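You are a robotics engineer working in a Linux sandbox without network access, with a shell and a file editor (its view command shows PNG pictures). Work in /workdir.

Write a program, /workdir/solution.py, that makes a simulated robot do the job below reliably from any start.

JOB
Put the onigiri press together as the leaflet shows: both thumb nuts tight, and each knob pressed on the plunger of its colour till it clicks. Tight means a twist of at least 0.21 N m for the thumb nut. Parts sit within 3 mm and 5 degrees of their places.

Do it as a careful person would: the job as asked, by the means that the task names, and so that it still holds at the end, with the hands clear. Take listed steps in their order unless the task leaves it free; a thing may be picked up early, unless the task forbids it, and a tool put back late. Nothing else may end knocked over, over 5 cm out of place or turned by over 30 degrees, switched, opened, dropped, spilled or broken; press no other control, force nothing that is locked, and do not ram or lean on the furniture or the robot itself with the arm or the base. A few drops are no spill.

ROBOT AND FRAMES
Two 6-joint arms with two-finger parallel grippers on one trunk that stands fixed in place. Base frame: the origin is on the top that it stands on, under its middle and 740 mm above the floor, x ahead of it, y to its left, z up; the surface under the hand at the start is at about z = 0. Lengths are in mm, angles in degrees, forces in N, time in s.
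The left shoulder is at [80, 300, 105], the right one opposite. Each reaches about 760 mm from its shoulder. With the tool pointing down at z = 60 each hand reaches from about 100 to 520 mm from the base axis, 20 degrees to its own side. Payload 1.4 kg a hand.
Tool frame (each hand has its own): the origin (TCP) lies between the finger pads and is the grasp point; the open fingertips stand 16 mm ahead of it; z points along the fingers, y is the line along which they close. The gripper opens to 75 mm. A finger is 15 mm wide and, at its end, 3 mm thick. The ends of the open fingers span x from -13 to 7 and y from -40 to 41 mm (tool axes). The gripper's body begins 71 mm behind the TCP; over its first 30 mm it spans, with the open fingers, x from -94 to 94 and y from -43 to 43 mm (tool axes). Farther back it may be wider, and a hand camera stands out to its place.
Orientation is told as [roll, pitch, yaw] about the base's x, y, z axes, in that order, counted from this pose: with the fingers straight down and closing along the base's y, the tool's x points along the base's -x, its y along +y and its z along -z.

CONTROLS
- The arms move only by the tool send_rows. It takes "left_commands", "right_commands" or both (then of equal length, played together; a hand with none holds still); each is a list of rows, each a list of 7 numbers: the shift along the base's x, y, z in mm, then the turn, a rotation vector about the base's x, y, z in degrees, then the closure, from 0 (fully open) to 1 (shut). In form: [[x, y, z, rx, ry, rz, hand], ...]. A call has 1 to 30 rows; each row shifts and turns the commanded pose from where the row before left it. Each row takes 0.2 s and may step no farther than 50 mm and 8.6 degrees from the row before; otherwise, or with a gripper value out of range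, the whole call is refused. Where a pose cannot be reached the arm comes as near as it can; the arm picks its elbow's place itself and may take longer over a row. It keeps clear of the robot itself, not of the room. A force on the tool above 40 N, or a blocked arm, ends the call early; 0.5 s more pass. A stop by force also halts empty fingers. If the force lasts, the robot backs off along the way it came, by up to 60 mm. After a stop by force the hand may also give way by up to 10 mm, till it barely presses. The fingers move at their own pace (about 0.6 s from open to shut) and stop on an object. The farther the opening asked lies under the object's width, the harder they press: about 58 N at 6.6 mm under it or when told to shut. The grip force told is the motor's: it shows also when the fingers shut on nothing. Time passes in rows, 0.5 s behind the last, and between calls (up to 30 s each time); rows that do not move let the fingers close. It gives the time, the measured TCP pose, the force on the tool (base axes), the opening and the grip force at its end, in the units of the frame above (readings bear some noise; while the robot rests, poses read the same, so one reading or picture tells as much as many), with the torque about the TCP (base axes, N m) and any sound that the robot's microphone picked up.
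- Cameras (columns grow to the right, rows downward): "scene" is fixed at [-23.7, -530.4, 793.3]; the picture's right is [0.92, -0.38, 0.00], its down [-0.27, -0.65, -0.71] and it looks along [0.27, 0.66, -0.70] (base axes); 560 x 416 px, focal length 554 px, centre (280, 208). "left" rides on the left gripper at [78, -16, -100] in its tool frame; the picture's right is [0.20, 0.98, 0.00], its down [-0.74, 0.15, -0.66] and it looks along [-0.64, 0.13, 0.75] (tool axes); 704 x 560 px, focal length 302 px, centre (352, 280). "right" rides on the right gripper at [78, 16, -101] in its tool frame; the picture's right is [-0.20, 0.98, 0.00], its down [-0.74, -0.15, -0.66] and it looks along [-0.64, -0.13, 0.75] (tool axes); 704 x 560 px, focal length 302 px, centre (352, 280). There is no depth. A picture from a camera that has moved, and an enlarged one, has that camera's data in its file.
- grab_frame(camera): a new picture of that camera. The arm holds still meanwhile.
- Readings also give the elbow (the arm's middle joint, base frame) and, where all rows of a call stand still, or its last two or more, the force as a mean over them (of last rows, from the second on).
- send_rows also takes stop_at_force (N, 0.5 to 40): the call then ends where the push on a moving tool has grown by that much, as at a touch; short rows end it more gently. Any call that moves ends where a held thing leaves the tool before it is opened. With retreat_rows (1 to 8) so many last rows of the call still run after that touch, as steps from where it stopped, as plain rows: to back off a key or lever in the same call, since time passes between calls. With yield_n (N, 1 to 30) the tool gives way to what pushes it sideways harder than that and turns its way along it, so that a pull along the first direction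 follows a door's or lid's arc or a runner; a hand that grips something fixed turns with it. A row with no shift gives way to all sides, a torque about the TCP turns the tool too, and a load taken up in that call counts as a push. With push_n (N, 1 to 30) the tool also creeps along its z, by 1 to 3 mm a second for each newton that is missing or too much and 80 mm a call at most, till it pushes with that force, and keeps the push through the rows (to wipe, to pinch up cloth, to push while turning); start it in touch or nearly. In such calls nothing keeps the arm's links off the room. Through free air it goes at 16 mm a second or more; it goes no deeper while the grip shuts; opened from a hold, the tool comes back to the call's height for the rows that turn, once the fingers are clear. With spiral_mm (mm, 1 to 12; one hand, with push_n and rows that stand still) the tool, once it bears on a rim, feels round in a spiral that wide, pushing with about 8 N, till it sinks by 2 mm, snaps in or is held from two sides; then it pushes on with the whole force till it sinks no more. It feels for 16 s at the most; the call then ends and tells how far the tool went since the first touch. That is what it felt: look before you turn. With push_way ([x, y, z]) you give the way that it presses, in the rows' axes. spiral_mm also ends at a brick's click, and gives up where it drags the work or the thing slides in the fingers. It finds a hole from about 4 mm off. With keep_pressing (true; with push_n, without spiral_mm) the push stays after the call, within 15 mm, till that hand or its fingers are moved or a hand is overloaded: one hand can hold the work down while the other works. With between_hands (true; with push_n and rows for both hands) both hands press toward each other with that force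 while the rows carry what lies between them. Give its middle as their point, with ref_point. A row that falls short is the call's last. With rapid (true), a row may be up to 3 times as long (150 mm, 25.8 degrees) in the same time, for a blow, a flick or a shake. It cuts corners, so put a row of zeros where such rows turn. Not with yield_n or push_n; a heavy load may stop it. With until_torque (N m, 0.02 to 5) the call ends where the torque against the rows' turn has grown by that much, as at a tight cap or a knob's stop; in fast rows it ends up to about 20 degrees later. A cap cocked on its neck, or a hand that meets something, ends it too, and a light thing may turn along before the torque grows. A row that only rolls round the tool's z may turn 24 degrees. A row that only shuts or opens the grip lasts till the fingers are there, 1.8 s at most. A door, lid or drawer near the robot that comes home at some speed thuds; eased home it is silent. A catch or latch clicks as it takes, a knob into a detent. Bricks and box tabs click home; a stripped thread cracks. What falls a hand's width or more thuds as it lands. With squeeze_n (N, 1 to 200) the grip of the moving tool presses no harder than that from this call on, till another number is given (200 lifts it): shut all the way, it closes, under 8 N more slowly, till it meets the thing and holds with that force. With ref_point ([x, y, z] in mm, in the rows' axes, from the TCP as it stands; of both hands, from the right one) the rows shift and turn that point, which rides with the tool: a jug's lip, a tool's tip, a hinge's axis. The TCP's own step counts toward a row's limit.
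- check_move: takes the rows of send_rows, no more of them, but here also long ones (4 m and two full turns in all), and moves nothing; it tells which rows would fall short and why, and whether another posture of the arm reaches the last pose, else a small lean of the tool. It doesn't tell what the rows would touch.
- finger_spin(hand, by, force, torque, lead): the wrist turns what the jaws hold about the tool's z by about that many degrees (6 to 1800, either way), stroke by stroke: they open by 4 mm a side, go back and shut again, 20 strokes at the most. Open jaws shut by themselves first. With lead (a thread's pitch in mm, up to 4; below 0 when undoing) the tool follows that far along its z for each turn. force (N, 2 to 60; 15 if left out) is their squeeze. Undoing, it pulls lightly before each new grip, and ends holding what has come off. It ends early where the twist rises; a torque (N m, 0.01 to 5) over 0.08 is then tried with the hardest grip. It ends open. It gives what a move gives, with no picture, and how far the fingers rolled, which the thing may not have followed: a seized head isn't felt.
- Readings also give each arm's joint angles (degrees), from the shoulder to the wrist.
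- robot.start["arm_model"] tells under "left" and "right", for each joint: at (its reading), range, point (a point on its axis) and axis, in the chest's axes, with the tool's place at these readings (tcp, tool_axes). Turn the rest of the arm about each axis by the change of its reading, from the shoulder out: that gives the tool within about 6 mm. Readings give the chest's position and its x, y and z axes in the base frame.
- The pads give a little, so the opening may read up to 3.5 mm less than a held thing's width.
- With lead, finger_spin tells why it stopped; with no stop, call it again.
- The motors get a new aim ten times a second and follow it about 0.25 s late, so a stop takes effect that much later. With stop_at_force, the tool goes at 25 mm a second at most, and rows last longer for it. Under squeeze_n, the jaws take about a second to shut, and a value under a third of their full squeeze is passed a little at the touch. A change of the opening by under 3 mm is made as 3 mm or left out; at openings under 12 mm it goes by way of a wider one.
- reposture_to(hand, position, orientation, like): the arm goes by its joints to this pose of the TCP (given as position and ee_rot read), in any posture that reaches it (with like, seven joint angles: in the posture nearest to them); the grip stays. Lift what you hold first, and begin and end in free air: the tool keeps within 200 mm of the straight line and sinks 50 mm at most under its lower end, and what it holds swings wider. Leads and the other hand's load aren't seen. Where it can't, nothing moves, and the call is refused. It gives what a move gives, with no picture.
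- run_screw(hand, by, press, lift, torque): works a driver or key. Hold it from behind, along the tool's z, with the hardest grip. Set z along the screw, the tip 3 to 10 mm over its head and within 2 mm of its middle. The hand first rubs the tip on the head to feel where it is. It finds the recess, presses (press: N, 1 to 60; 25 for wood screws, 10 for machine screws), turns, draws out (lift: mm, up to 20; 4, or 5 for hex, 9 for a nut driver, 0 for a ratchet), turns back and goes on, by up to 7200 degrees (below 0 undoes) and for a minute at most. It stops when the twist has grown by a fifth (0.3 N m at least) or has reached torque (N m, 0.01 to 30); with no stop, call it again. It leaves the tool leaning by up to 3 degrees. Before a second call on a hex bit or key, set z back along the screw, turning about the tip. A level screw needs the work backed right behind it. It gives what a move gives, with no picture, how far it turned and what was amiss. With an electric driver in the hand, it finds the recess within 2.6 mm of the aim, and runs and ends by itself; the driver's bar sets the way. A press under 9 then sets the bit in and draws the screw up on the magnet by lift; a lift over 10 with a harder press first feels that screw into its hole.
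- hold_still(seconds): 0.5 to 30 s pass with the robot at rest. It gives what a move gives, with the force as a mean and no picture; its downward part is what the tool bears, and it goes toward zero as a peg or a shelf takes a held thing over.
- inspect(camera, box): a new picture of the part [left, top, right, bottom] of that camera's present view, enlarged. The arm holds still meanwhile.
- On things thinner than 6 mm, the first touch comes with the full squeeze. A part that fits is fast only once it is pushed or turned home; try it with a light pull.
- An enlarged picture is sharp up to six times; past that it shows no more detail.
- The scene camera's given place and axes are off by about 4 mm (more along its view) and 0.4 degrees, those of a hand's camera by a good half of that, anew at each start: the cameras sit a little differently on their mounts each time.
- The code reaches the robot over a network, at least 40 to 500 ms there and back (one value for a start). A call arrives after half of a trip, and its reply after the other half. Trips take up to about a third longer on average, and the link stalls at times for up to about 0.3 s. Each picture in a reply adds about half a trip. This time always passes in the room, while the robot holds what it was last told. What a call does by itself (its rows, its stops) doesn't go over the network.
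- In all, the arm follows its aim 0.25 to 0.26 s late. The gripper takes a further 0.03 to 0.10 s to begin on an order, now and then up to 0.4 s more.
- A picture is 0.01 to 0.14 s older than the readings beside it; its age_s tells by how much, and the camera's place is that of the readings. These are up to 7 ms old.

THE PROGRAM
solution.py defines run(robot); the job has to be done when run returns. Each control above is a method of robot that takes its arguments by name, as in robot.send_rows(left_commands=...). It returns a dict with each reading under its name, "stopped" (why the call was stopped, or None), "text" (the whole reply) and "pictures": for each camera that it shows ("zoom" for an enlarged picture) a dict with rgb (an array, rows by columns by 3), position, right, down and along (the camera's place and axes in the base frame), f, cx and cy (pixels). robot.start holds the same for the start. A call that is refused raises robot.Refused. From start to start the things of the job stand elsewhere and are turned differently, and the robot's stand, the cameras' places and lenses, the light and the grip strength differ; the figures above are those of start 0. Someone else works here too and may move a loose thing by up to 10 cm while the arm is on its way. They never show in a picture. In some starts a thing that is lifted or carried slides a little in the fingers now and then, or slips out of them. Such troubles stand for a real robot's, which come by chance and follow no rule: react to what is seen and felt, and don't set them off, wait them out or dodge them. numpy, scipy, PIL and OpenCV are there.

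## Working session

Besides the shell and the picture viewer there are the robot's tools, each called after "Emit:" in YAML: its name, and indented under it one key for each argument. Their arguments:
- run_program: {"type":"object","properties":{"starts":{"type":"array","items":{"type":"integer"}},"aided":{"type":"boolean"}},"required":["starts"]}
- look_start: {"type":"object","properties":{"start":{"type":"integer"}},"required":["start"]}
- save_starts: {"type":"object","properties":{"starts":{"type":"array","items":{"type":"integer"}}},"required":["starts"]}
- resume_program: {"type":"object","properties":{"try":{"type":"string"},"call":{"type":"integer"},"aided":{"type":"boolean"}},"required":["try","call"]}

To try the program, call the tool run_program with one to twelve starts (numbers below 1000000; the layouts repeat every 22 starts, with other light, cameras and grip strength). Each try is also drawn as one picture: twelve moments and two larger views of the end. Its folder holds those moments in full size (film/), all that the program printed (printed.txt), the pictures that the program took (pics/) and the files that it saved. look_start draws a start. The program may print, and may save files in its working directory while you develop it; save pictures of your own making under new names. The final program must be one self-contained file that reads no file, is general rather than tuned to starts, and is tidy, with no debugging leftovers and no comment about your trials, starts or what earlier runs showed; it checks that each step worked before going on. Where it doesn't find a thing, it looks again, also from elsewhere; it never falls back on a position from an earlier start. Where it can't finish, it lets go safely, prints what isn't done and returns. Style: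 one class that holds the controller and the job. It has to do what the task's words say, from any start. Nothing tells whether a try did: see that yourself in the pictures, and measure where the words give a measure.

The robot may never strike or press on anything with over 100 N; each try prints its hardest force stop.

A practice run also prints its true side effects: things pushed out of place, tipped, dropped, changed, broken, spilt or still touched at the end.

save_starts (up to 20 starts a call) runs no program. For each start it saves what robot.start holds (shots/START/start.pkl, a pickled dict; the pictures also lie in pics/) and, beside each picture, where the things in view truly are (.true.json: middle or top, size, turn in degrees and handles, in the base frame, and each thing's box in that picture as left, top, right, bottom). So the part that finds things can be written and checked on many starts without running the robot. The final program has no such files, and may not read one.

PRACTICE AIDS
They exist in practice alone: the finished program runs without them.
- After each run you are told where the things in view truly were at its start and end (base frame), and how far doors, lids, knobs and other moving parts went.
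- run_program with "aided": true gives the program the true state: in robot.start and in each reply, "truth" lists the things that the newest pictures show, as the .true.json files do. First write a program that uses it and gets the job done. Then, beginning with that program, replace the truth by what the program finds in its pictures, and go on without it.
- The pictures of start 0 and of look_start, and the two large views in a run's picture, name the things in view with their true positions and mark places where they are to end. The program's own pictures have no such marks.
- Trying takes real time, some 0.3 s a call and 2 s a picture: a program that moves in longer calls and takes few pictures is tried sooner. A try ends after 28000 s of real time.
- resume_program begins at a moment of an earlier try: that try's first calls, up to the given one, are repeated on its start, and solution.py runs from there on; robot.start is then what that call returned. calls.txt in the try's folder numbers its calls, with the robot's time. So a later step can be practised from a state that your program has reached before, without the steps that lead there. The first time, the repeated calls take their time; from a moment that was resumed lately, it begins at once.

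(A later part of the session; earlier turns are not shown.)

View /workdir/runs/052_start419/film.png

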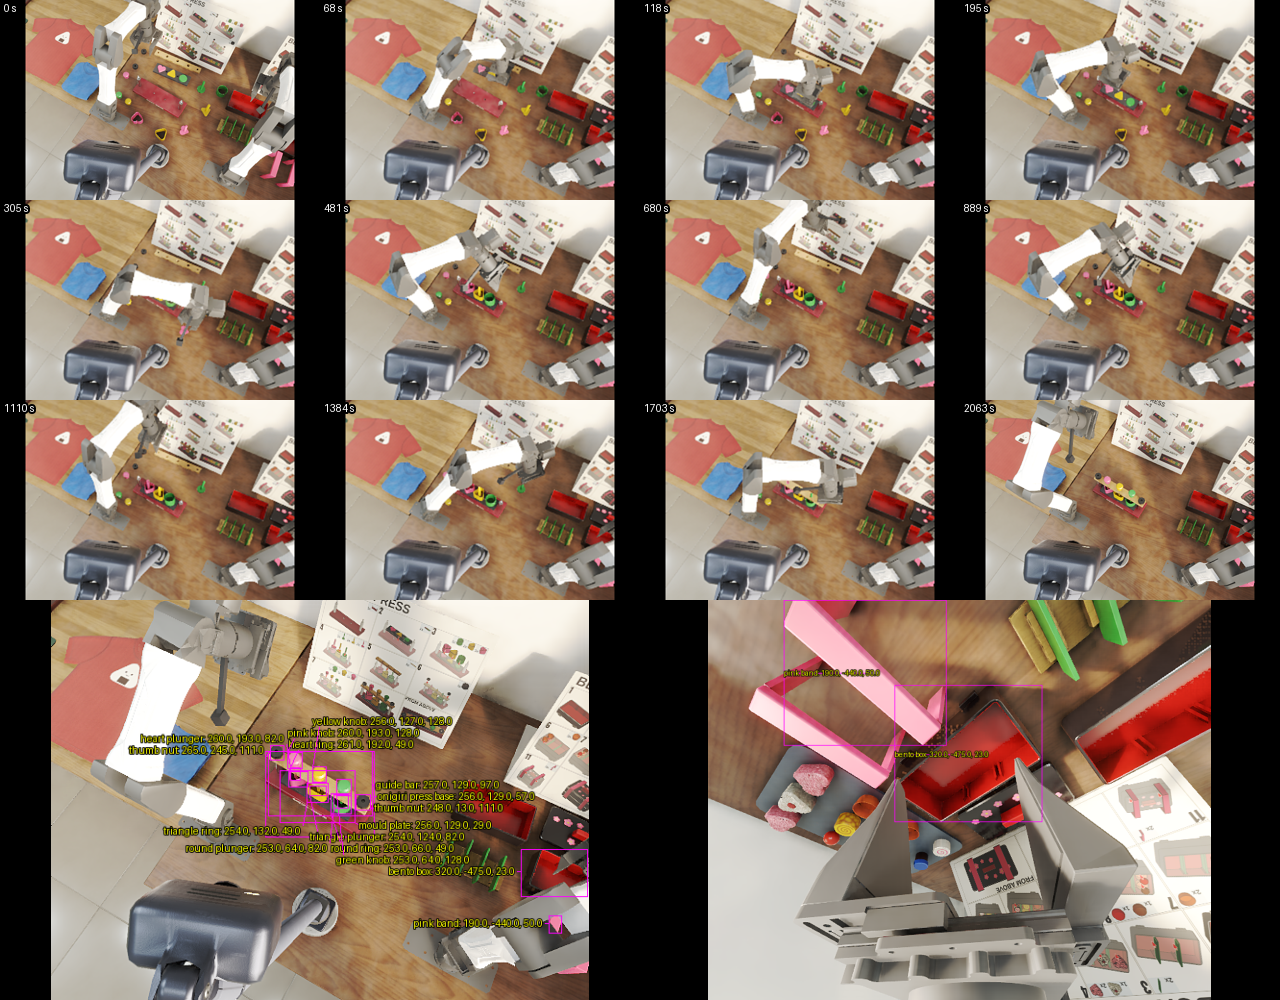

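```bash
cd /workdir; cat s/i_job.py
```

```text
    # ------------------------------------------------------------ where the parts belong

    def seat(self, part):
        """Where the part comes to rest when it is let down in its place, before any pressing or turning."""
        if part.kind == 'plate':
            return self.where(self.base) @ flat(z=SLAB_TOP)
        if part.kind == 'bar':
            return self.where(self.base) @ flat(z=SHOULDER)
        if part.kind == 'nut':
            side = -1 if part.name.startswith('first') else 1
            return self.where(self.base) @ flat(side * POST, 0, THREAD_TOP - NUT_LEAD_IN)
        stud = self.where(self.plate) @ flat(PITCH * (list(COLOURS).index(part.shape) - 1))
        if part.kind == 'ring':
            return stud @ flat(z=PLATE_TOP)
        below = self.where(self.under(part)[0], None)
        if part.kind == 'plunger':
            return stud @ flat(*place(inverse(stud), below[:3, 3])[:2], STUD_TOP)
        return stud @ flat(*place(inverse(stud) @ below, STEM_TOP * UP)[:2], STUD_TOP + STEM_TOP - KNOB_BORE)

    def under(self, part):
        """The part that it goes on or into, if that is small enough to be pictured with it."""
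        name = {'ring': 'mould plate', 'plunger': '%s ring' % part.shape, 'knob': '%s plunger' % part.shape}
        return [self.parts[name[part.kind]]] if part.kind in name else []

    def seats(self, part):
        return [self.seat(part) @ flat(yaw=turn) for turn in range(0, 360, part.period or 15)]

    def misplacement(self, part):
        """How far the part is from its place, as a twist."""
        seat = self.seat(part)
        if part.kind == 'nut' and part.fast:
            seat = seat @ flat(z=SHOULDER + BAR_TOP - THREAD_TOP + NUT_LEAD_IN)
        turn = heading(inverse(seat) @ self.where(part))
        if part.period and part.kind != 'nut':
            turn = part.period * round(turn / part.period)
        return gap(seat @ flat(yaw=turn), self.where(part))

    def nearest_seat(self, part):
        """The part's place in the base's axes, turned as it is nearest to the part."""
        return self.where(part, self.base) @ inverse(twisted(self.misplacement(part)))

    def near_place(self, part):
        miss = self.misplacement(part)
        return length(miss[:2]) < 3 and abs(miss[2]) < 3 and length(miss[3:5]) < 4 and abs(miss[5]) < 5.5

    def in_place(self, part):
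        return part.parent is self.base and self.near_place(part) and part.absence < 0.8

    def confirm(self, part):
        """Looks at a part on the press, from elsewhere if need be, and tells if it is in place."""
        seen = part.name in self.look(part, *self.under(part))
        for _ in range(3):
            if seen and self.in_place(part):
                break
            self.face(part)
            seen |= part.name in self.look(part, *self.under(part))
        self.said('confirm', part.name, seen, self.misplacement(part))
        if not seen and not part.fast:
            self.check_press()
            self.lose(part)
        if not self.in_place(part):
            return False
        if part.kind in ('plate', 'ring', 'plunger', 'bar'):
            self.loosen(part, [0, 0, 1, 1, 1, 0])
            self.constrain(part, self.base, self.nearest_seat(part), [0, 0, 25, 25, 25, 0])
        return True

    # ------------------------------------------------------------ the steps

    def fit(self, part):
        """Takes a part from where it lies and lets it down in its place, or sets it down for a better grip."""
        if self.held() is not part and not self.pick(part):
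            return self.make_room(part)
        entry, seat = ENTRIES[part.kind], self.choose_seat(part)
        if seat is None:
            return self.put_down(part)

        def target():
            return self.seats(part)[seat]

        above = self.raised(flat(z=entry + 22) @ target() @ inverse(part.pose), THREAD_TOP + 10, self.balls())
        if above is not None:
            self.travel(above)
        if not self.shows_press(self.look()):
            self.check_press()
        self.carry(part, flat(z=entry) @ target())
        if not self.shows_press(self.look()):
            self.check_press()
            self.carry(part, flat(z=entry) @ target())
            self.look()
        self.snapped = False
        for _ in range(3):
            self.line_up(part, target, entry + 3)
            if self.next_step() is not part:
                raise Trouble('the %s is in doubt' % self.next_step().name)
            if self.lower(part, target):
                break
            self.glide(flat(z=entry + 4) @ target() @ inverse(part.pose), 6)
            self.look()
        else:
            raise Trouble('the %s does not go into its place' % part.name)
        if part.kind == 'knob':
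            self.press_home(part)
        self.release(part, self.base)
        self.withdraw(part)
        self.confirm(part)

    def shows_press(self, names):
        return any(part.name in names for part in self.known() if self.base is part or self.base is part.parent)

    def check_press(self):
        """Makes sure from elsewhere that the press still stands where it was."""
        for _ in range(3):
            self.face(self.base)
            if self.shows_press(self.look()):
                return
        self.base.sure, self.base.score = False, 0
        raise Trouble('the press is not where it was')

    def press_home(self, knob):
        """Presses the gripped knob straight down, ever harder, till it clicks."""
        upright = self.where(knob) @ inverse(knob.pose)
        joints, trim = motor_angles([upright], self.errors)[0], np.zeros(6)

        def pressing(force):
            return tool_poses(joints[None] + yielding(joints, knob.pose[:3, 3], -force) + trim)[0]

        force = 0
        while not self.snapped and self.reply['left_contact_force'][2] < 36 and force < 60:
            force += 3
            pushed = self.send(straight(self.command, pressing(force), 3))
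            self.said('press', force, self.reply['left_contact_force'], self.reply['left_torque'], gap(upright, self.where(self.tool)), self.tool.joints - joints, joint_angles(self.command[None])[0] - self.tool.joints)
            if not pushed:
                break
            level = flat(z=self.where(self.tool)[2, 3] - upright[2, 3]) @ upright
            trim += 0.5 * (motor_angles([level], self.errors)[0] - self.tool.joints)
        knob.fast = self.snapped
        trim[:] = 0
        self.send(straight(self.command, pressing(0), 5))

    def choose_sweep(self, nut):
        """The grip that turns the nut farthest in one stroke, with the nut's first and last angle."""
        seat, angles, best = self.seat(nut), np.arange(0, 720, 5), None
        turned = np.array([seat @ flat(yaw=angle) for angle in angles])
        ways = grips(nut)
        for way in [chosen(ways, np.argmax(ways.square & (ways.tilt == tilt))) for tilt in range(-35, 40, 5)]:
            high, low = flat(z=6) @ turned @ way.pose, flat(z=-10) @ turned @ way.pose
            free = np.all([self.margins(motor_angles(poses, self.errors)) > 3.5 for poses in (high, low)], 0)
            free[free] = self.clearances(flat(z=10) @ low[free], gripper_balls(48), [nut, self.base, self.bar]) > 7
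            edges = np.flatnonzero(np.diff(np.r_[0, free, 0])).reshape(-1, 2)
            for first, after in edges:
                span = angles[after - 1] - angles[first] - 5
                worth = min(span // 45 * 45, 180) - 3 * abs(way.tilt)
                if span >= 45 and (best is None or worth > best.worth):
                    spare = (span - min(span // 45 * 45, 180)) / 2
                    best = Record(way=way, first=angles[after - 1] - spare, last=angles[first] + 5 + spare,
                                  worth=worth)
        if best is None:
            raise Trouble('the %s cannot be turned there' % nut.name)
        return best

    def tighten(self, nut):
        """Screws the nut down, stroke by stroke about its own axis, till the twist is well over the mark."""
        sweep, turned = self.choose_sweep(nut), 0
        self.said('sweep', sweep.way.tilt, sweep.first, sweep.last)

        def angle():
            """The nut's angle, counted for the flats on which a stroke would begin."""
            return sweep.first + 4 - (sweep.first + 4 - heading(inverse(self.seat(nut)) @ self.where(nut))) % 45

        def arc_of(start, end, rise, hold):
            axis = self.seat(nut)
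            height = (inverse(axis) @ self.where(nut))[2, 3] + rise
            angles = np.linspace(start, end, int(abs(end - start) / 16) + 2)
            return list(self.readings_for([axis @ flat(z=height, yaw=turn) @ hold for turn in angles]))

        self.closure, now = closure_for(48), angle()
        start = self.seat(nut) @ flat(z=self.misplacement(nut)[2] + 1.5, yaw=now) @ sweep.way.pose
        above = self.raised(start, self.outline_of(nut)[:, 2].max() + 14, self.balls(48), 0)
        if above is None:
            raise Trouble('there is no room over the %s' % nut.name)
        self.travel(above)
        self.look(nut)
        self.glide(start)
        while not nut.fast:
            if turned > 9 * 360:
                raise Trouble('the %s does not come tight' % nut.name)
            self.move(arc_of(now, angle(), 1.5, sweep.way.pose), rapid=True)
            self.look(nut)
            now = angle()
            nut.pose = nut.pose @ flat(yaw=now - heading(inverse(self.seat(nut)) @ self.where(nut)))
            self.settle(flat(z=1.5) @ self.where(nut) @ sweep.way.pose, 2)
            if not self.grip(nut, sweep.way):
                raise Trouble('the %s could not be gripped' % nut.name)
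            aim, hold = sweep.last, inverse(nut.pose)

            def reached():
                return now + 90 - (now + 90 - heading(inverse(self.seat(nut)) @ self.where(nut))) % 360

            if not self.send(arc_of(now, aim, -3, hold)[1:], until_torque=0.3, rapid=True):
                aim = reached()
                while not nut.fast and aim > sweep.last:
                    aim -= 4
                    self.send(arc_of(aim, aim, -3, hold) * 2)
                    self.said('twist', aim, reached(), self.reply['left_torque'], self.reply['left_contact_force'])
                    nut.fast = self.reply['left_torque'][2] > TIGHT and reached() - aim > 3.5
            self.said('stroke', now, reached(), (inverse(self.seat(nut)) @ self.where(nut))[:3, 3], self.reply['left_torque'], self.reply['left_contact_force'])
            turned, now = turned + now - reached(), reached()
            self.release(nut, self.base, 20)
        self.withdraw(nut)
        if not self.confirm(nut):
            nut.fast = False
            raise Trouble('the %s has jammed above the bar' % nut.name)

    # ------------------------------------------------------------ the job

    def park_right_arm(self):
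        """Draws the right hand up and back, out of the left arm's way."""
        poses = [read_pose(self.reply, 'right')]
        for goal in (frame((370, -297, 150), DOWN), flat(260, -420, 160, -30) @ frame(turn=DOWN)):
            poses += straight(poses[-1], goal, 30, 7)
        self.take(self.robot.send_rows(right_commands=rows_through(poses, 0.0)))

    def done(self, part):
        return part.fast if part.kind in ('nut', 'knob') else self.in_place(part)

    def steps(self):
        """The parts in the leaflet's order."""
        return [part for kind in ENTRIES for part in self.parts.values() if part.kind == kind]

    def covering(self, part):
        """The later parts that already sit on this one."""
        later = list(ENTRIES)[list(ENTRIES).index(part.kind) + 1:] if part.kind != 'nut' else []
        return [other for other in self.steps() if other.kind in later and other.parent is self.base
                and (part.shape == other.shape or None in (part.shape, other.shape))]

    def next_step(self):
        """The first part that is not done and can still be got at."""
        return next((part for part in self.steps()
                     if not self.done(part) and not any(other.fast for other in self.covering(part))), None)

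    def recover(self, keep):
        """After a mishap: gets the hand clear. What it still holds is kept or put down."""
        part = self.held()
        if part:
            self.open_to(0)
            miss = self.misplacement(part)
        if part and not self.holding() and length(miss[:2]) < 15:
            self.assume(part, self.base, self.nearest_seat(part), np.full(6, 2))
            part.absence = 1
        elif part and not self.holding():
            self.lose(part)
        if not self.held():
            self.open_to(max(self.reply['left_opening'], 44))
            self.lift(40)
        elif part.fast or part.kind == 'nut' and miss[2] < 2 and length(miss[:2]) < 4:
            self.release(part, self.base)
            self.withdraw(part)
        else:
            self.lift(ENTRIES[part.kind] + 10)
            self.look(part)
            if not keep:
                self.put_down(part)

    def begin(self):
        """Finds the parts. The right arm makes way if they lie near it."""
        self.lift(25)
        self.look()
        if not self.survey([self.base]):
            raise Trouble('the base is not to be found')
        if self.reply['right_position'][1] > max(self.where(self.base)[1, 3] - 600, -400):
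            self.park_right_arm()
        self.survey(list(self.parts.values()))
        self.work_area = cv2.convexHull(np.float32(np.vstack(list(map(self.outline_of, self.known())))[:, :2]))

    def step(self, part):
        """Does the next thing that this part needs; with no part left, looks the press over."""
        if self.work_area is None:
            self.begin()
        if not self.survey([self.base]):
            raise Trouble('the base is not to be found')
        if self.base.absence > 0.8:
            self.check_press()
        if part and part.parent is self.base and not self.in_place(part) and self.confirm(part):
            return
        if self.held() and self.held() is not part:
            self.put_down(self.held())
        if part is None:
            for _ in range(3):
                self.face(self.bar)
                self.look()
        elif self.covering(part):
            if self.pick(self.covering(part)[-1]):
                self.put_down(self.held())
        elif part.kind == 'nut' and self.in_place(part):
            self.tighten(part)
        else:
            self.fit(part)

    def assemble(self):
        """Works through the steps, and tries each again after a mishap."""
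        tries, mishaps, looked_over = Counter(), 0, False
        while self.next_step() or not looked_over:
            part = self.next_step()
            tries[part and part.name] += 1
            if max(tries.values()) > 10:
                return
            try:
                if mishaps:
                    self.recover(keep=mishaps < 2)
                self.step(part)
                mishaps, looked_over = 0, part is None
                self.finished(part)  # DEV
            except (Trouble, ValueError, self.robot.Refused) as trouble:
                print('Trying again, as %s.' % trouble)
                self.mishap(trouble)  # DEV
                mishaps += 1

    def leave(self):
        """Lets go of what is held and takes the hand clear of everything."""
        try:
            if self.held():
                self.recover(keep=False)
            self.lift(30)
            self.travel(PARKED)
        except (Trouble, self.robot.Refused):
            if self.held():
                self.send(straight(self.command, flat(z=-300) @ self.command), stop_at_force=8)
                self.release(self.held(), None)
            self.lift(100)

    def work(self):
        self.assemble()
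        self.leave()
        undone = [part.name for part in self.steps() if not self.done(part)]
        print('Not done: %s.' % ', '.join(undone) if undone else 'The press is put together.')
```

```bash
cd /workdir; awk '$2>380 && $2<760' runs/052_start419/calls.txt | awk '{printf "%s:%s:%s ", $1,$2,substr($4,1,4)} END{print ""}'; ls runs/052_start419/pics | head -8; ls runs/052_start419/film
```

```text
267:384.1:send 268:384.5:insp 269:387.2:send 270:387.6:insp 271:390.5:send 272:390.8:grab 273:394.8:send 274:395.2:grab 275:398.9:send 276:399.3:insp 277:402.1:send 278:402.4:insp 279:405.6:send 280:406.0:insp 281:414.5:chec 282:415.0:chec 283:417.5:send 284:417.8:grab 285:419.0:chec 286:419.4:chec 287:423.3:send 288:423.7:insp 289:424.9:chec 290:425.3:chec 291:428.0:send 292:428.4:insp 293:429.5:chec 294:429.9:chec 295:431.9:send 296:432.3:insp 297:442.4:send 298:442.8:grab 299:446.8:send 300:447.2:insp 301:452.9:send 302:453.3:insp 303:455.9:send 304:456.4:insp 305:465.4:send 306:465.8:grab 307:468.2:chec 308:468.6:chec 309:471.1:send 310:471.5:grab 311:472.7:chec 312:473.1:chec 313:476.2:send 314:476.6:insp 315:480.7:send 316:481.2:insp 317:486.1:send 318:486.5:insp 319:494.6:chec 320:495.0:chec 321:498.1:send 322:498.4:grab 323:499.6:chec 324:500.0:chec 325:502.9:send 326:503.3:insp 327:509.8:send 328:510.2:insp 329:513.4:send 330:513.8:insp 331:524.4:send 332:524.8:grab 333:529.3:send 334:529.7:insp 335:533.8:send 336:534.2:insp 337:537.3:send 338:537.7:insp 339:546.6:chec 340:547.0:chec 341:549.9:send 342:550.3:grab 343:551.4:chec 344:551.8:chec 345:555.5:send 346:555.9:insp 347:558.6:send 348:559.0:insp 349:562.0:send 350:562.5:insp 351:576.5:send 352:576.9:grab 353:584.0:send 354:584.4:insp 355:587.2:send 356:587.7:insp 357:590.3:send 358:590.7:insp 359:600.7:send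 360:601.1:grab 361:602.2:chec 362:602.6:chec 363:605.6:send 364:605.9:insp 365:607.0:chec 366:607.4:chec 367:609.5:send 368:609.9:insp 369:612.4:send 370:612.8:insp 371:622.0:send 372:622.4:grab 373:625.4:send 374:625.7:insp 375:628.7:send 376:629.1:insp 377:632.6:send 378:633.1:insp 379:643.9:send 380:644.3:grab 381:649.9:send 382:650.3:insp 383:652.6:send 384:653.0:insp 385:655.4:send 386:655.8:insp 387:666.3:send 388:666.7:grab 389:669.2:chec 390:669.6:chec 391:672.1:send 392:672.5:grab 393:673.7:chec 394:674.1:chec 395:676.4:send 396:676.8:insp 397:679.6:send 398:680.0:insp 399:682.9:send 400:683.3:insp 401:695.0:send 402:695.4:grab 403:700.6:send 404:701.0:grab 405:702.9:send 406:704.3:send 407:709.4:send 408:709.8:grab 409:714.0:send 410:714.4:insp 411:717.6:send 412:718.0:insp 413:720.6:send 414:721.0:insp 415:731.4:send 416:731.8:grab 417:735.8:send 418:736.1:insp 419:740.6:send 420:741.0:insp 421:744.8:send 422:745.2:insp 423:757.0:send 424:757.3:grab 
000_left.json
000_left.png
000_right.json
000_right.png
000_scene.json
000_scene.png
002_left.json
002_left.png
00_0s.png
01_68s.png
02_118s.png
03_195s.png
04_305s.png
05_481s.png
06_680s.png
07_889s.png
08_1110s.png
09_1384s.png
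10_1703s.png
11_2063s.png
```

```bash
cd /workdir; cat s/f_belief.py
```

```text
# ---------------------------------------------------------------- the controller and the job

ON_TABLE = np.array([1, 1, 0.01, 0.01, 0.01, 1])
Trouble = RuntimeError


def read_pose(reply, hand='left'):
    turn = Rotation.from_euler('xyz', reply[hand + '_ee_rot'], degrees=True)
    return frame(reply[hand + '_position'], turn.as_matrix() @ DOWN)


def closure_for(opening):
    return float(np.clip(1 - opening / 75.5, 0, 1))


def rows_through(poses, closure):
    """The robot's rows that lead from the first pose through the others."""
    return [[*map(float, (end - start)[:3, 3]), *map(float, rotation_vector(end[:3, :3] @ start[:3, :3].T)),
             closure] for start, end in zip(poses, poses[1:])]


class PressAssembler:
    """Finds the parts, keeps one Kalman filter over them and the arm's errors, and does the job."""

    def __init__(self, robot):
        self.robot, self.reply = robot, robot.start
        self.command, self.closure = read_pose(robot.start), 0.0
        self.limits = np.array(robot.start['arm_model']['left']['range'], float)[ARM_JOINTS]
        self.limits[2, 0] = FOREARM_BEND + 12
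        self.lens = make_view(robot.start['pictures']['left'])
        self.frame_size = np.array(self.lens.rgb.shape[1::-1], float)
        self.mount = inverse(self.command) @ self.lens.read
        self.leaflet, self.reached, self.visited = 500, 0, []
        self.width, self.snapped, self.halt, self.work_area = 0, False, None, None
        self.parts, self.pictures, self.view = make_parts(), 0, None
        self.colours = {paint: np.zeros(np.prod(COLOUR_CELLS)) for part in self.parts.values()
                        for paint in np.unique(part.mesh.paint)}
        self.base, self.plate, self.bar = [self.parts[name] for name in ('base', 'mould plate', 'guide bar')]
        self.tool = Record(joints=joint_angles(self.command[None])[0])
        self.camera = Record(parent=self.tool, pose=self.mount)
        self.nodes = [self.camera, *self.parts.values()]
        self.errors = ERROR_MEAN.copy()
        for number, node in enumerate(self.nodes):
            node.slot = slice(len(self.errors) + 6 * number, len(self.errors) + 6 * number + 6)
        spread = np.r_[ERROR_SPREAD, [2] * 3, [0.13] * 3, np.zeros(6 * len(self.parts))]
        self.covariance = np.diag(spread ** 2)
        self.follow(self.command)

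    # ------------------------------------------------------------ what is believed

    def follow(self, reading):
        """Takes in a new reading of the tool's pose."""
        joints = joint_angles(reading[None])
        kept = np.exp(-length(joints[0] - self.tool.joints) / 40)
        self.errors[LOCAL] *= kept
        self.covariance[LOCAL] *= kept
        self.covariance[:, LOCAL] *= kept
        self.covariance[LOCAL, LOCAL] += np.diag((1 - kept ** 2) * ERROR_SPREAD[LOCAL] ** 2)
        self.tool.joints, self.tool.reading = joints[0], reading
        self.tool.true = self.tool.slope = None

    def locate(self, node):
        """A node's true pose, and how that twists with the filter's state."""
        slope = np.zeros((6, len(self.covariance)))
        if node is None:
            return np.eye(4), slope
        if node is self.tool:
            joints = node.joints[None]
            if node.true is None:
                node.true = true_poses(joints, self.errors)[0]
            if node.slope is None:
                for i, nudge in enumerate(0.01 * np.eye(len(self.errors))):
                    slope[:, i] = gap(node.true, true_poses(joints, self.errors + nudge)[0]) / 0.01
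                node.slope = slope
            return node.true, node.slope
        pose, slope = self.locate(node.parent)
        slope = adjoint(inverse(node.pose)) @ slope
        slope[:, node.slot] += np.eye(6)
        return pose @ node.pose, slope

    def relate(self, origin, node):
        """The same in the axes of another node."""
        (start, start_slope), (end, end_slope) = self.locate(origin), self.locate(node)
        pose = inverse(start) @ end
        return pose, end_slope - adjoint(inverse(pose)) @ start_slope

    def where(self, node, origin=None):
        if origin is not None:
            return inverse(self.where(origin)) @ self.where(node)
        if node is self.tool:
            return self.locate(node)[0]
        return node.pose if node.parent is None else self.where(node.parent) @ node.pose

    def learn(self, slope, information, pull):
        """The filter's update from evidence on one twist."""
        shared = self.covariance @ slope.T
        gain = shared @ np.linalg.inv(np.eye(6) + information @ slope @ shared)
        step = gain @ pull
        self.covariance -= gain @ information @ shared.T
        self.covariance = (self.covariance + self.covariance.T) / 2
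        self.errors += step[:len(self.errors)]
        self.tool.true = None
        for node in self.nodes:
            if node.pose is not None:
                node.pose = node.pose @ twisted(step[node.slot])

    def spread_of(self, part, sizes):
        """The covariance of a part's twist, for doubts of these sizes along its parent's axes."""
        axes = adjoint(frame(turn=part.pose[:3, :3].T))
        return axes @ np.diag(np.square(sizes)) @ axes.T

    def loosen(self, part, sizes):
        self.covariance[part.slot, part.slot] += self.spread_of(part, sizes)

    def assume(self, part, parent, pose, sizes):
        """Forgets what was known of a part and takes it to be at this pose."""
        part.parent, part.pose, part.absence = parent, pose, 0
        self.covariance[part.slot] = self.covariance[:, part.slot] = 0
        self.loosen(part, sizes)

    def attach(self, part, parent, sizes):
        """From now on the part moves with this parent."""
        change = np.eye(len(self.covariance))
        part.pose, change[part.slot] = self.relate(parent, part)
        part.parent = parent
        self.covariance = change @ self.covariance @ change.T
        self.loosen(part, sizes)

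    def constrain(self, part, origin, pose, weights, axes=np.eye(4)):
        """Learns that a part has this pose in the origin's axes, as firmly along each axis as the weights say."""
        twists = adjoint(inverse(axes))
        information = twists.T @ np.diag(weights) @ twists
        present, slope = self.relate(origin, part)
        self.learn(slope, information, information @ gap(present, pose))

    def known(self):
        return [part for part in self.parts.values() if part.sure]

    # ------------------------------------------------------------ seeing

    def gripper_cover(self):
        """The triangles of the gripper, in the camera's axes."""
        return place(inverse(self.camera.pose), gripper_faces(self.reply['left_opening']))

    def cover(self, part, middle):
        """The triangles that may hide a part with this middle, in the camera's axes."""
        faces = [self.gripper_cover()]
        size = length(part.corners - part.middle).max()
        for other in self.known():
            if other is not part:
                pose = self.where(other, self.camera)
                centre, other_size = place(pose, other.middle), length(other.corners - other.middle).max()
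                apart = length(unit(centre) - unit(middle))
                if apart < 1.3 * (size / length(middle) + other_size / length(centre)):
                    faces.append(place(pose, other.mesh.faces))
        return np.concatenate(faces)

    def measure(self, view, part, slack):
        """Fits a part in the view, starting where it is believed to be, give or take the slack."""
        guess, slope = self.relate(self.camera, part)
        if in_picture(view, place(guess, part.corners)).mean() < 0.15:
            return None
        cover = self.cover(part, place(guess, part.middle))
        spread = slope @ self.covariance @ slope.T + self.spread_of(part, slack)
        fit = fit_edges(view, part.mesh, guess, spread, cover)
        if fit is None:
            return None
        fit.samples, maps = paint_samples(view, part.mesh, fit.pose, cover), paint_maps(view)
        fit.colour = sum(maps[paint][spot] for spot, paint in fit.samples) / max(len(fit.samples), 1)
        enough = fit.share > (0.1 if part.parent is self.tool else 0.25) and len(fit.points) > 20
        fit.good = enough and fit.quality > 0.5 and fit.colour > 0.45
        fit.fair = fit.good or enough and fit.quality > 0.42 and fit.quality + fit.colour / 2 > 0.76
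        middle = place(fit.pose, part.middle)
        ray = unit(middle) @ fit.pose[:3, :3]
        width = np.ptp(pixels(view, place(fit.pose, fit.points)), axis=0).mean()
        floor = np.diag([0.15 ** 2] * 6)
        floor[:3, :3] += np.outer(ray, ray) * (length(middle) * (0.002 + 0.6 / width)) ** 2
        soften = np.linalg.inv(np.eye(6) + fit.information @ floor)
        fit.slope, fit.information, fit.pull = slope, soften @ fit.information, soften @ fit.pull
        return fit

    def accept(self, part, fit, slack):
        """Learns from a fit. If it is a surprise, the part has moved, and not the camera."""
        spread = fit.slope @ self.covariance @ fit.slope.T
        weighed = np.linalg.solve(np.eye(6) + fit.information @ spread, fit.pull)
        fit.surprise = weighed @ spread @ weighed  # DEV
        if weighed @ spread @ weighed > 16:
            self.loosen(part, 3 * np.asarray(slack))
        self.learn(fit.slope, fit.information, fit.pull)

    def slacks(self, part):
        """How far a part usually shifts unseen, and how far after a mishap, along its parent's axes."""
        if part.parent is self.tool:
            return np.array([[1.5, 0.3, 1.5, 1, 3, 1], [5, 1, 5, 3, 12, 6]])
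        if part.parent is self.base:
            return np.array([0.5 * ON_TABLE, [3, 3, 3, 4, 4, 6]])
        return np.array([2 * ON_TABLE, 8 * ON_TABLE])

    def refit(self, view, part, needed):
        """A fit that good farther afield, if any. A heart looks much the same after a third of a turn."""
        pose, wide = part.pose, self.slacks(part)[1]
        loose_heart = part.shape == 'heart' and part.period and part.parent is None
        for turn in (0, 110, -110) if loose_heart else (0,):
            part.pose = pose @ flat(yaw=turn)
            fit = self.measure(view, part, wide)
            if fit and fit.good and fit.share > 0.4 and fit.quality > needed:
                self.loosen(part, wide)
                return fit
        part.pose = pose
        return None

    def track(self, view):
        """Refines all known parts from the view, marks those that are gone, and gives the fits."""
        fits, gone = {}, []
        for part in sorted(self.known(), key=lambda part: part.parent is self.tool):
            slack = self.slacks(part)[0]
            fit = self.measure(view, part, slack)
            if fit and fit.quality < 0.6 and fit.share > 0.4:
                fit = self.refit(view, part, max(fit.quality + 0.15, 0.65)) or fit
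            self.note(view, part, fit)  # DEV
            if fit and fit.fair:
                self.accept(part, fit, slack)
                self.note_colours(view, fit)
                fits[part.name], part.seen, part.absence = fit, self.pictures, 0
            elif fit and fit.share > 0.25:
                part.absence += fit.share * (fit.quality < 0.3 and fit.pose[2, 3] < 400)
                loose = part.parent is None and all(other.parent is not part for other in self.known())
                if loose and fit.share > 0.7 and fit.pose[2, 3] < 400:
                    gone.append(part)
        for part in gone if len(gone) <= max(len(fits), 1) else []:
            part.sure, part.score = False, 0
        return fits

    def note_colours(self, view, fit):
        """Remembers how the paints look in this light."""
        if fit.good and fit.share > 0.6 and fit.quality > 0.66:
            spots, paints = zip(*fit.samples)
            for cell, paint in zip(colour_bins([view.rgb[spot] for spot in spots]), paints):
                self.colours[paint][cell] += 1

    def detect(self, view):
        """Searches the table in the view for the parts that are not known for sure."""
        for kinds in (['base'], ['plate'], ['bar'], ['ring', 'plunger', 'knob', 'nut']):
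            camera = self.where(self.camera)
            wanted = [part for part in self.parts.values() if part.kind in kinds and not part.sure]
            if not wanted:
                continue
            faces = [place(self.where(part, self.camera), part.mesh.faces) for part in self.known()
                     if self.base.sure or part.parent is not self.base]
            faces.append(self.gripper_cover())
            blocked = silhouette(view, np.concatenate(faces))
            finds = [find for part in {(part.kind, part.shape): part for part in wanted}.values()
                     for find in self.sightings(view, part, candidates(view, camera, part, blocked))]
            finds += [find for part in wanted if part.pose is not None
                      for find in self.sightings(view, part, [(0, part.pose)]) if find.sure]
            for find in sorted(finds, key=lambda find: -find.score):
                def near(part):
                    return part.pose is not None and length((self.where(part) - find.pose)[:2, 3]) < 28

                twins = [part for part in wanted
                         if (part.kind, part.shape) == (find.part.kind, find.part.shape) and not part.sure]
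                rivals = [part for part in self.parts.values() if near(part) and part.parent is None]
                if not twins or any(part.sure or part.score > find.score for part in rivals):
                    continue
                part = min(twins, key=lambda part: (not near(part), part.score))
                if find.score > part.score or find.sure:
                    self.assume(part, None, find.pose, 4 * ON_TABLE)
                    part.score = find.score
                    fit = self.measure(view, part, 0 * ON_TABLE) if find.sure and not part.fallen else None
                    if fit and fit.fair:
                        self.loosen(part, 20 * ON_TABLE)
                        self.learn(fit.slope, fit.information, fit.pull)
                        part.sure = True

    def sightings(self, view, part, guesses):
        """Those of the guessed poses, each with its colours' contrast, near which the view shows the part."""
        before, covariance = dict(vars(part)), self.covariance.copy()
        camera, finds = self.where(self.camera), []
        for contrast, pose in guesses:
            if contrast:
                self.assume(part, self.camera, inverse(camera) @ pose, (3, 3, 10, 3, 3, 4))
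            else:
                self.assume(part, None, pose, 5 * ON_TABLE * [1, 1, 1, 1, 1, 2])
            fit = self.measure(view, part, 0 * ON_TABLE)
            self.note(view, part, fit, contrast)  # DEV
            if fit and (fit.good or fit.fair and fit.quality > 0.75 and len(fit.points) > 120):
                seen = place(camera @ fit.pose, part.middle) - camera[:3, 3]
                middle = camera[:3, 3] + seen * (place(pose, part.middle)[2] - camera[2, 3]) / seen[2]
                clear = fit.share > 0.88 and fit.quality > 0.66 and len(fit.points) > 45
                yaw = heading(camera @ fit.pose)
                if part is self.base:
                    yaw, clear = yaw % 180 - 180, fit.share > 0.62 and fit.quality > 0.72 - fit.share / 5
                finds.append(Record(part=part, pose=flat(*middle[:2], yaw=yaw),
                                    score=(fit.quality + contrast) * (0.5 + 0.5 * fit.share), sure=clear))
        vars(part).update(before)
        self.covariance = covariance
        return finds
```

```bash
cd /workdir; ls runs/052_start419/pics | grep png | awk -F_ '$1>=225 && $1<=290' | tr '\n' ' '; echo; cat mont.py
```

```text
226_left.png 228_left.png 235_zoom.png 237_zoom.png 241_zoom.png 247_left.png 250_zoom.png 257_zoom.png 261_left.png 263_left.png 269_zoom.png 273_zoom.png 276_left.png 278_zoom.png 283_zoom.png 285_left.png 287_left.png 
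import sys,cv2,numpy as np
def mont(files,out,cols,scale=1.0,labels=None):
    ims=[cv2.imread(f) if isinstance(f,str) else f for f in files]
    ims=[cv2.resize(i,None,fx=scale,fy=scale,interpolation=cv2.INTER_AREA if scale<1 else cv2.INTER_CUBIC) for i in ims]
    h=max(i.shape[0] for i in ims);w=max(i.shape[1] for i in ims)
    rows=(len(ims)+cols-1)//cols
    M=np.zeros((rows*h,cols*w,3),np.uint8)
    for k,i in enumerate(ims):
        if labels: cv2.putText(i,str(labels[k]),(4,16),0,0.55,(0,0,0),3);cv2.putText(i,str(labels[k]),(4,16),0,0.55,(255,255,255),1)
        M[k//cols*h:k//cols*h+i.shape[0],k%cols*w:k%cols*w+i.shape[1]]=i
    cv2.imwrite(out,M)
if __name__=='__main__':
    mont(sys.argv[4:],sys.argv[1],int(sys.argv[2]),float(sys.argv[3]),[f.split('/')[-1][:-4] for f in sys.argv[4:]])
```

```bash
cd /workdir; python3 - <<'E'
import json,glob,os
calls=[l.split() for l in open('runs/052_start419/calls.txt')]
pic=[c for c in calls if c[3] in('grab_frame','inspect')]
files=sorted(f for f in glob.glob('runs/052_start419/pics/*.png') if not os.path.basename(f).startswith('000'))
print(len(pic),len(files))
files.sort(key=lambda f:int(os.path.basename(f).split('_')[0]))
sel=[(c[0],c[1],os.path.basename(f)) for c,f in zip(pic,files) if 290<float(c[1])<420]
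print(sel)
E
```

```text
310 310
[('204', '290.4', '235_zoom.png'), ('206', '292.2', '237_zoom.png'), ('210', '298.1', '241_zoom.png'), ('215', '304.9', '247_left.png'), ('218', '307.3', '250_zoom.png'), ('225', '317.6', '257_zoom.png'), ('228', '323.7', '261_left.png'), ('230', '326.0', '263_left.png'), ('236', '332.4', '269_zoom.png'), ('240', '340.0', '273_zoom.png'), ('242', '344.0', '276_left.png'), ('244', '346.0', '278_zoom.png'), ('249', '354.4', '283_zoom.png'), ('251', '358.4', '285_left.png'), ('253', '360.9', '287_left.png'), ('259', '367.5', '294_zoom.png'), ('263', '375.5', '298_zoom.png'), ('264', '376.3', '299_zoom.png'), ('266', '379.5', '301_zoom.png'), ('268', '384.5', '304_zoom.png'), ('270', '387.6', '306_zoom.png'), ('272', '390.8', '308_left.png'), ('274', '395.2', '310_left.png'), ('276', '399.3', '312_zoom.png'), ('278', '402.4', '314_zoom.png'), ('280', '406.0', '317_zoom.png'), ('284', '417.8', '321_left.png')]
```

```bash
cd /workdir; sed -n '/def look/,$p' s/g_motion.py; cat s/h_fallen.py
```

```text
    def look(self, *parts, points=()):
        """Takes a picture, enlarged to these parts or points if any are given, and learns from it."""
        box, points = None, np.vstack([np.reshape(points, (-1, 3)), *map(self.outline_of, parts)])
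        if len(points):
            points = place(inverse(self.where(self.camera)), points)
            spots = np.clip(pixels(self.lens, points[points[:, 2] > 20]), 0, self.frame_size)
            low, high = (spots.min(0), spots.max(0)) if len(spots) else (0, self.frame_size)
            size = np.clip(((high - low + 50) / self.frame_size).max(), 0.3, 1) * self.frame_size
            corner = np.clip((low + high - size) / 2, 0, self.frame_size - size)
            if size[0] < 0.85 * self.frame_size[0]:
                box = [int(value) for value in (*corner, *(corner + size))]
        reply = self.robot.inspect(camera='left', box=box) if box else self.robot.grab_frame(camera='left')
        self.view, self.pictures = make_view(reply['pictures']['zoom' if box else 'left']), self.pictures + 1
        self.follow(self.view.read @ inverse(self.mount))
        fits = self.track(self.view)
        self.detect(self.view)
        return fits

    def outline_of(self, part):
        return place(self.where(part), part.corners)

    def face(self, part):
        """Goes to a new posture from which the camera has a close view of the part."""
        self.view_points(self.outline_of(part)[::len(part.corners) // 8], close=True)

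    def in_view(self, joints, points):
        """For each posture and point, how well the camera would see it, from 0 to 1."""
        cameras = true_poses(joints, self.errors) @ self.camera.pose
        rays = points - cameras[:, None, :3, 3]
        seen = rays @ cameras[:, :3, :3]
        covered = silhouette(self.lens, self.gripper_cover())
        if self.held():
            covered |= silhouette(self.lens, place(self.where(self.held(), self.camera), self.held().mesh.faces))
        room = cv2.distanceTransform(np.pad(1 - covered[1:-1, 1:-1], 1), cv2.DIST_L2, 3)
        room[420:] = 0
        spots = np.int32(np.clip(pixels(self.lens, seen), 0, self.frame_size - 1))
        free = room[spots[..., 1], spots[..., 0]] * seen[..., 2] / self.lens.f
        steep = -unit(rays)[..., 2]
        behind = np.min([block_distances(points - share * rays, ROBOT_BLOCKS) for share in (0.15, 0.3, 0.5)], 0)
        return (np.clip((free - 10) / 45, 0, 1) * np.clip((steep - 0.35) / 0.4, 0, 1)
                * np.clip((620 - length(rays)) / 220, 0, 1) * (behind > 10)), length(rays)

    def view_points(self, points, weights=None, close=False):
        """Goes to a posture from which the camera sees many of the points, and not the last one again."""
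        random = np.random.default_rng(len(self.visited))
        joints = random.uniform([-115, -50, 36, 30, 50, -110], [115, 60, 135, 86, 130, 110], (5000, 6))
        joints[:, 3] = np.minimum(random.uniform(150, 195, len(joints)) - joints[:, 1:3].sum(1), 85)
        joints = joints[(self.margins(joints) > 2) & (joints[:, 1:4].sum(1) > 145)]
        balls = self.balls()
        poses = true_poses(joints, self.errors)
        joints = joints[(lowest(poses, balls) > 112) & (elbow_room(poses) > 5)]
        worth, distance = self.in_view(joints, points)
        worth = worth * (np.clip(1.3 - distance / 700, 0, 1) if close else 1)
        worth = np.average(worth, 1, weights)
        effort = abs((joints - self.tool.joints) * [1.5, 1, 1, 1, 1, 0.7]).max(1)
        worth = worth * (1 - effort / 500)
        eyes = (true_poses(joints, self.errors) @ self.camera.pose)[:, :3, 3]
        for earlier in self.visited[-3:]:
            worth *= 1 - (0.65 if close else 0.3) * np.clip(1 - length(eyes - earlier) / 130, 0, 1)
        for best in np.argsort(-worth)[:40]:
            room = self.clearances(true_poses(joints[[best]], self.errors), balls)[0]
            if room > 25 and self.route(self.tool.joints, joints[best]) is not None:
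                self.visited.append(eyes[best])
                return self.travel(joints[best])
        raise Trouble('no place to look from')

    def survey(self, wanted):
        """Looks round until the wanted parts are found, first where they seem or were last seen to be."""
        grid = table_grid()
        unseen, checked = np.ones(len(grid)), {}
        for _ in range(24):
            missing = [part for part in wanted if not part.sure]
            if not missing:
                return True
            hinted = [part for part in missing if part.pose is not None and checked.get(part.name, 0) < 2]
            if hinted:
                part = min(hinted, key=lambda part: length((self.where(part) - self.where(self.tool))[:2, 3]))
                checked[part.name] = checked.get(part.name, 0) + 1
                part.score *= 0.5
                self.face(part)
            else:
                likely = np.ones(len(grid))
                if self.base.pose is not None:
                    likely += 4 * (abs(grid[:, 1] - self.base.pose[1, 3] + 40) < 300) * (grid[:, 0] < self.leaflet)
                self.view_points(grid, unseen * likely)
            self.look()
            if hinted and not part.sure:
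                self.look(part)
            unseen *= 1 - 0.9 * self.in_view(self.tool.joints[None], grid)[0][0] ** 2
            self.place_leaflet()
        return all(part.sure for part in wanted)

    def place_leaflet(self):
        """The leaflet stands behind all the parts."""
        if self.bar.sure and not self.held():
            farthest = max(self.outline_of(part)[:, 0].max() for part in self.known())
            self.reached = max(self.reached, farthest)
            self.leaflet = self.reached + 14

    def find(self, part):
        """Makes sure where the part is: standing on the table or else lying anyhow."""
        if not part.sure and (part.fallen or not self.survey([part])) and not self.find_fallen(part):
            raise Trouble('the %s is not to be found' % part.name)

    def snapshot(self, part, points=()):
        """A view with its true pose and the triangles that may hide the part."""
        self.look(points=points)
        view = self.view
        view.pose, view.cover, view.cache = self.where(self.camera), self.gripper_cover(), {}
        self.weigh(view, part)
        return view

    def weigh(self, view, part):
        """Works out how much each pixel speaks for or against each of the part's paints."""
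        faces = np.concatenate([place(self.where(other), other.mesh.faces) for other in self.known()])
        paints = np.concatenate([other.mesh.paint for other in self.known()])
        tops, faces = faces[..., 2].max(1), place(inverse(view.pose), faces)
        view.tops = np.max([height * silhouette(view, faces[tops > height]) for height in (1, 17, 32, 100)], 0)
        robot = np.concatenate([view.cover, place(inverse(view.pose), ROBOT_FEET)])
        cells, evidence = colour_bins(cv2.GaussianBlur(view.rgb, (0, 0), 0.8)), []
        counts = np.bincount(cells[silhouette(view, robot) == 0], minlength=np.prod(COLOUR_CELLS))
        usual = (0.6 if part is self.plate else 2) * colour_chances(counts) + 1e-4
        for paint in np.unique(part.mesh.paint):
            own = colour_chances(self.colours[paint])
            votes = np.float32((own - usual) / (own + usual))[cells]
            alike = silhouette(view, np.concatenate([robot, faces[paints == paint]]))
            votes[cv2.dilate(alike, np.ones((7, 7))) > 0] = 0
            evidence.append(np.pad(cv2.GaussianBlur(votes, (0, 0), 1.5)[1:-1, 1:-1], 1))
        view.evidence, view.cover = np.array(evidence), np.concatenate([view.cover, faces])

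    def likeliest_spot(self, views, grid, weights):
        """The point near the grid's points that has the most votes in all the views, and these votes."""
        near = list(product(range(-18, 19, 9), range(-18, 19, 9), range(-9, 100, 9)))
        spots, total = (grid[:, None] + near).reshape(-1, 3), 0
        for view in views:
            seen = place(inverse(view.pose), spots)
            votes = np.maximum(view.evidence.max(0), np.float32(view.tops > 0) - 1)
            blurred = cv2.GaussianBlur(votes, (0, 0), view.f / 60)
            column, row = np.int32(np.clip(pixels(view, seen), 0, np.array(blurred.shape[::-1]) - 1)).T
            total += blurred[row, column] * in_picture(view, seen)
        worth = total * np.repeat(weights, len(near)) - spots[:, 2] / 1000
        worth[spots[:, 0] > self.leaflet + 60] = -1
        return spots[worth.argmax()], total[worth.argmax()]

    def find_fallen(self, part):
        """Looks round for the part's colours, first where it was lost, and examines where they show."""
        grid, views = table_grid(), []
        lost, reach = (self.base, 400) if part.pose is None else (part, 130)
        likely, unseen = 1 / (1 + (length(grid - self.where(lost)[:3, 3]) / reach) ** 2), np.ones(len(grid))
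        part.fallen, part.pose, part.parent, part.score, tried = True, None, None, 0, []
        for _ in range(16):
            self.view_points(grid, unseen * likely ** 2)
            views.append(self.snapshot(part))
            unseen *= 1 - 0.7 * self.in_view(self.tool.joints[None], grid)[0][0] ** 2
            spot, support = self.likeliest_spot(views[-6:], grid, likely ** 0.25)
            if part.pose is not None and all(length((part.pose[:3, 3] - other)[:2]) > 30 for other in tried):
                spot, support = place(part.pose, part.middle), 1
            self.said('spot', part.name, spot, support)
            if support > 0.5:
                if self.examine(part, spot, views[-6:], max(0.65 - len(views) / 100, 0.55)):
                    return True
                tried.append(spot)
                likely[length((grid - spot)[:, :2]) < 50] *= 0.01
            part.pose, part.score = None, 0
        return False

    def examine(self, part, spot, views, needed):
        """Works out from three sides how the part lies near the spot. Tells if it is there."""
        size, close = length(part.corners - part.middle).max(), []
        box = np.array(list(product((-1, 1), (-1, 1), (-0.3, 0.3))))
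        for _ in range(3):
            self.view_points(spot + 0.6 * size * box, close=True)
            close.append(self.snapshot(part, spot + (1.2 * size + 25) * box))
            around = np.array([(*spot[:2] + step, 15) for step in product((-45, 0, 45), repeat=2)])
            spot, _ = self.likeliest_spot(views + close, around, np.ones(len(around)))
        self.dump(part, spot, views, close)  # DEV
        pose, quality = self.best_pose(part, spot, close)
        self.said('examined', part.name, six(pose), lean(pose), quality)
        if quality < needed:
            return False
        if part.kind == 'bar' and lean(pose) > 90:
            pose = pose @ frame(2 * part.middle, (180, 0, 0))
        part.fallen = lean(pose) > 6 or pose[2, 3] > 4
        if part.fallen:
            self.assume(part, None, pose, np.full(6, 3))
        else:
            self.assume(part, None, settled(pose), 3 * ON_TABLE)
        part.sure = True
        self.look(part)
        self.face(part)
        self.look(part)
        if part.sure and self.near_place(part):
            self.attach(part, self.base, 0 * ON_TABLE)
        return part.sure

    def best_pose(self, part, spot, views):
        """The pose near the spot, either way up, that fits the views' colours and edges best."""
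        guesses = likely_poses(views, part, spot, self.where(self.base)) + [part.pose] * (part.pose is not None)
        if part.kind in ('ring', 'nut', 'knob'):
            guesses += [pose @ frame(2 * part.middle, (0, 180, 0)) for pose in guesses]
        fits = [fit_views(views, part, pose) for pose in guesses]
        for _ in range(2):
            fits += [fit_views(views, part, pose, (3, 2, 1, 0.5, 0.2))
                     for pose, quality in sorted(fits, key=lambda fit: -fit[1])[:3] if quality < 0.82]
        middles = np.array([pose for pose, _ in fits]) @ frame(part.middle)
        colours = colour_scores(views, surface_points(part), middles)
        worth = [quality + colour / 3 + 0.02 * (lean(pose) < 6) for (pose, quality), colour in zip(fits, colours)]
        pose, quality = fits[np.argmax(worth)]
        return pose, quality + min(colours[np.argmax(worth)] - 0.1, 0) / 3
```

```bash
cd /workdir; P=runs/052_start419/pics; python3 mont.py /tmp/m419.png 4 0.56 $P/278_zoom.png $P/283_zoom.png $P/285_left.png $P/287_left.png $P/294_zoom.png $P/298_zoom.png $P/299_zoom.png $P/301_zoom.png $P/304_zoom.png $P/306_zoom.png $P/308_left.png $P/310_left.png; python3 -c "
import cv2;print(cv2.imread('/tmp/m419.png').shape)"
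```

```text
(942, 1576, 3)
```

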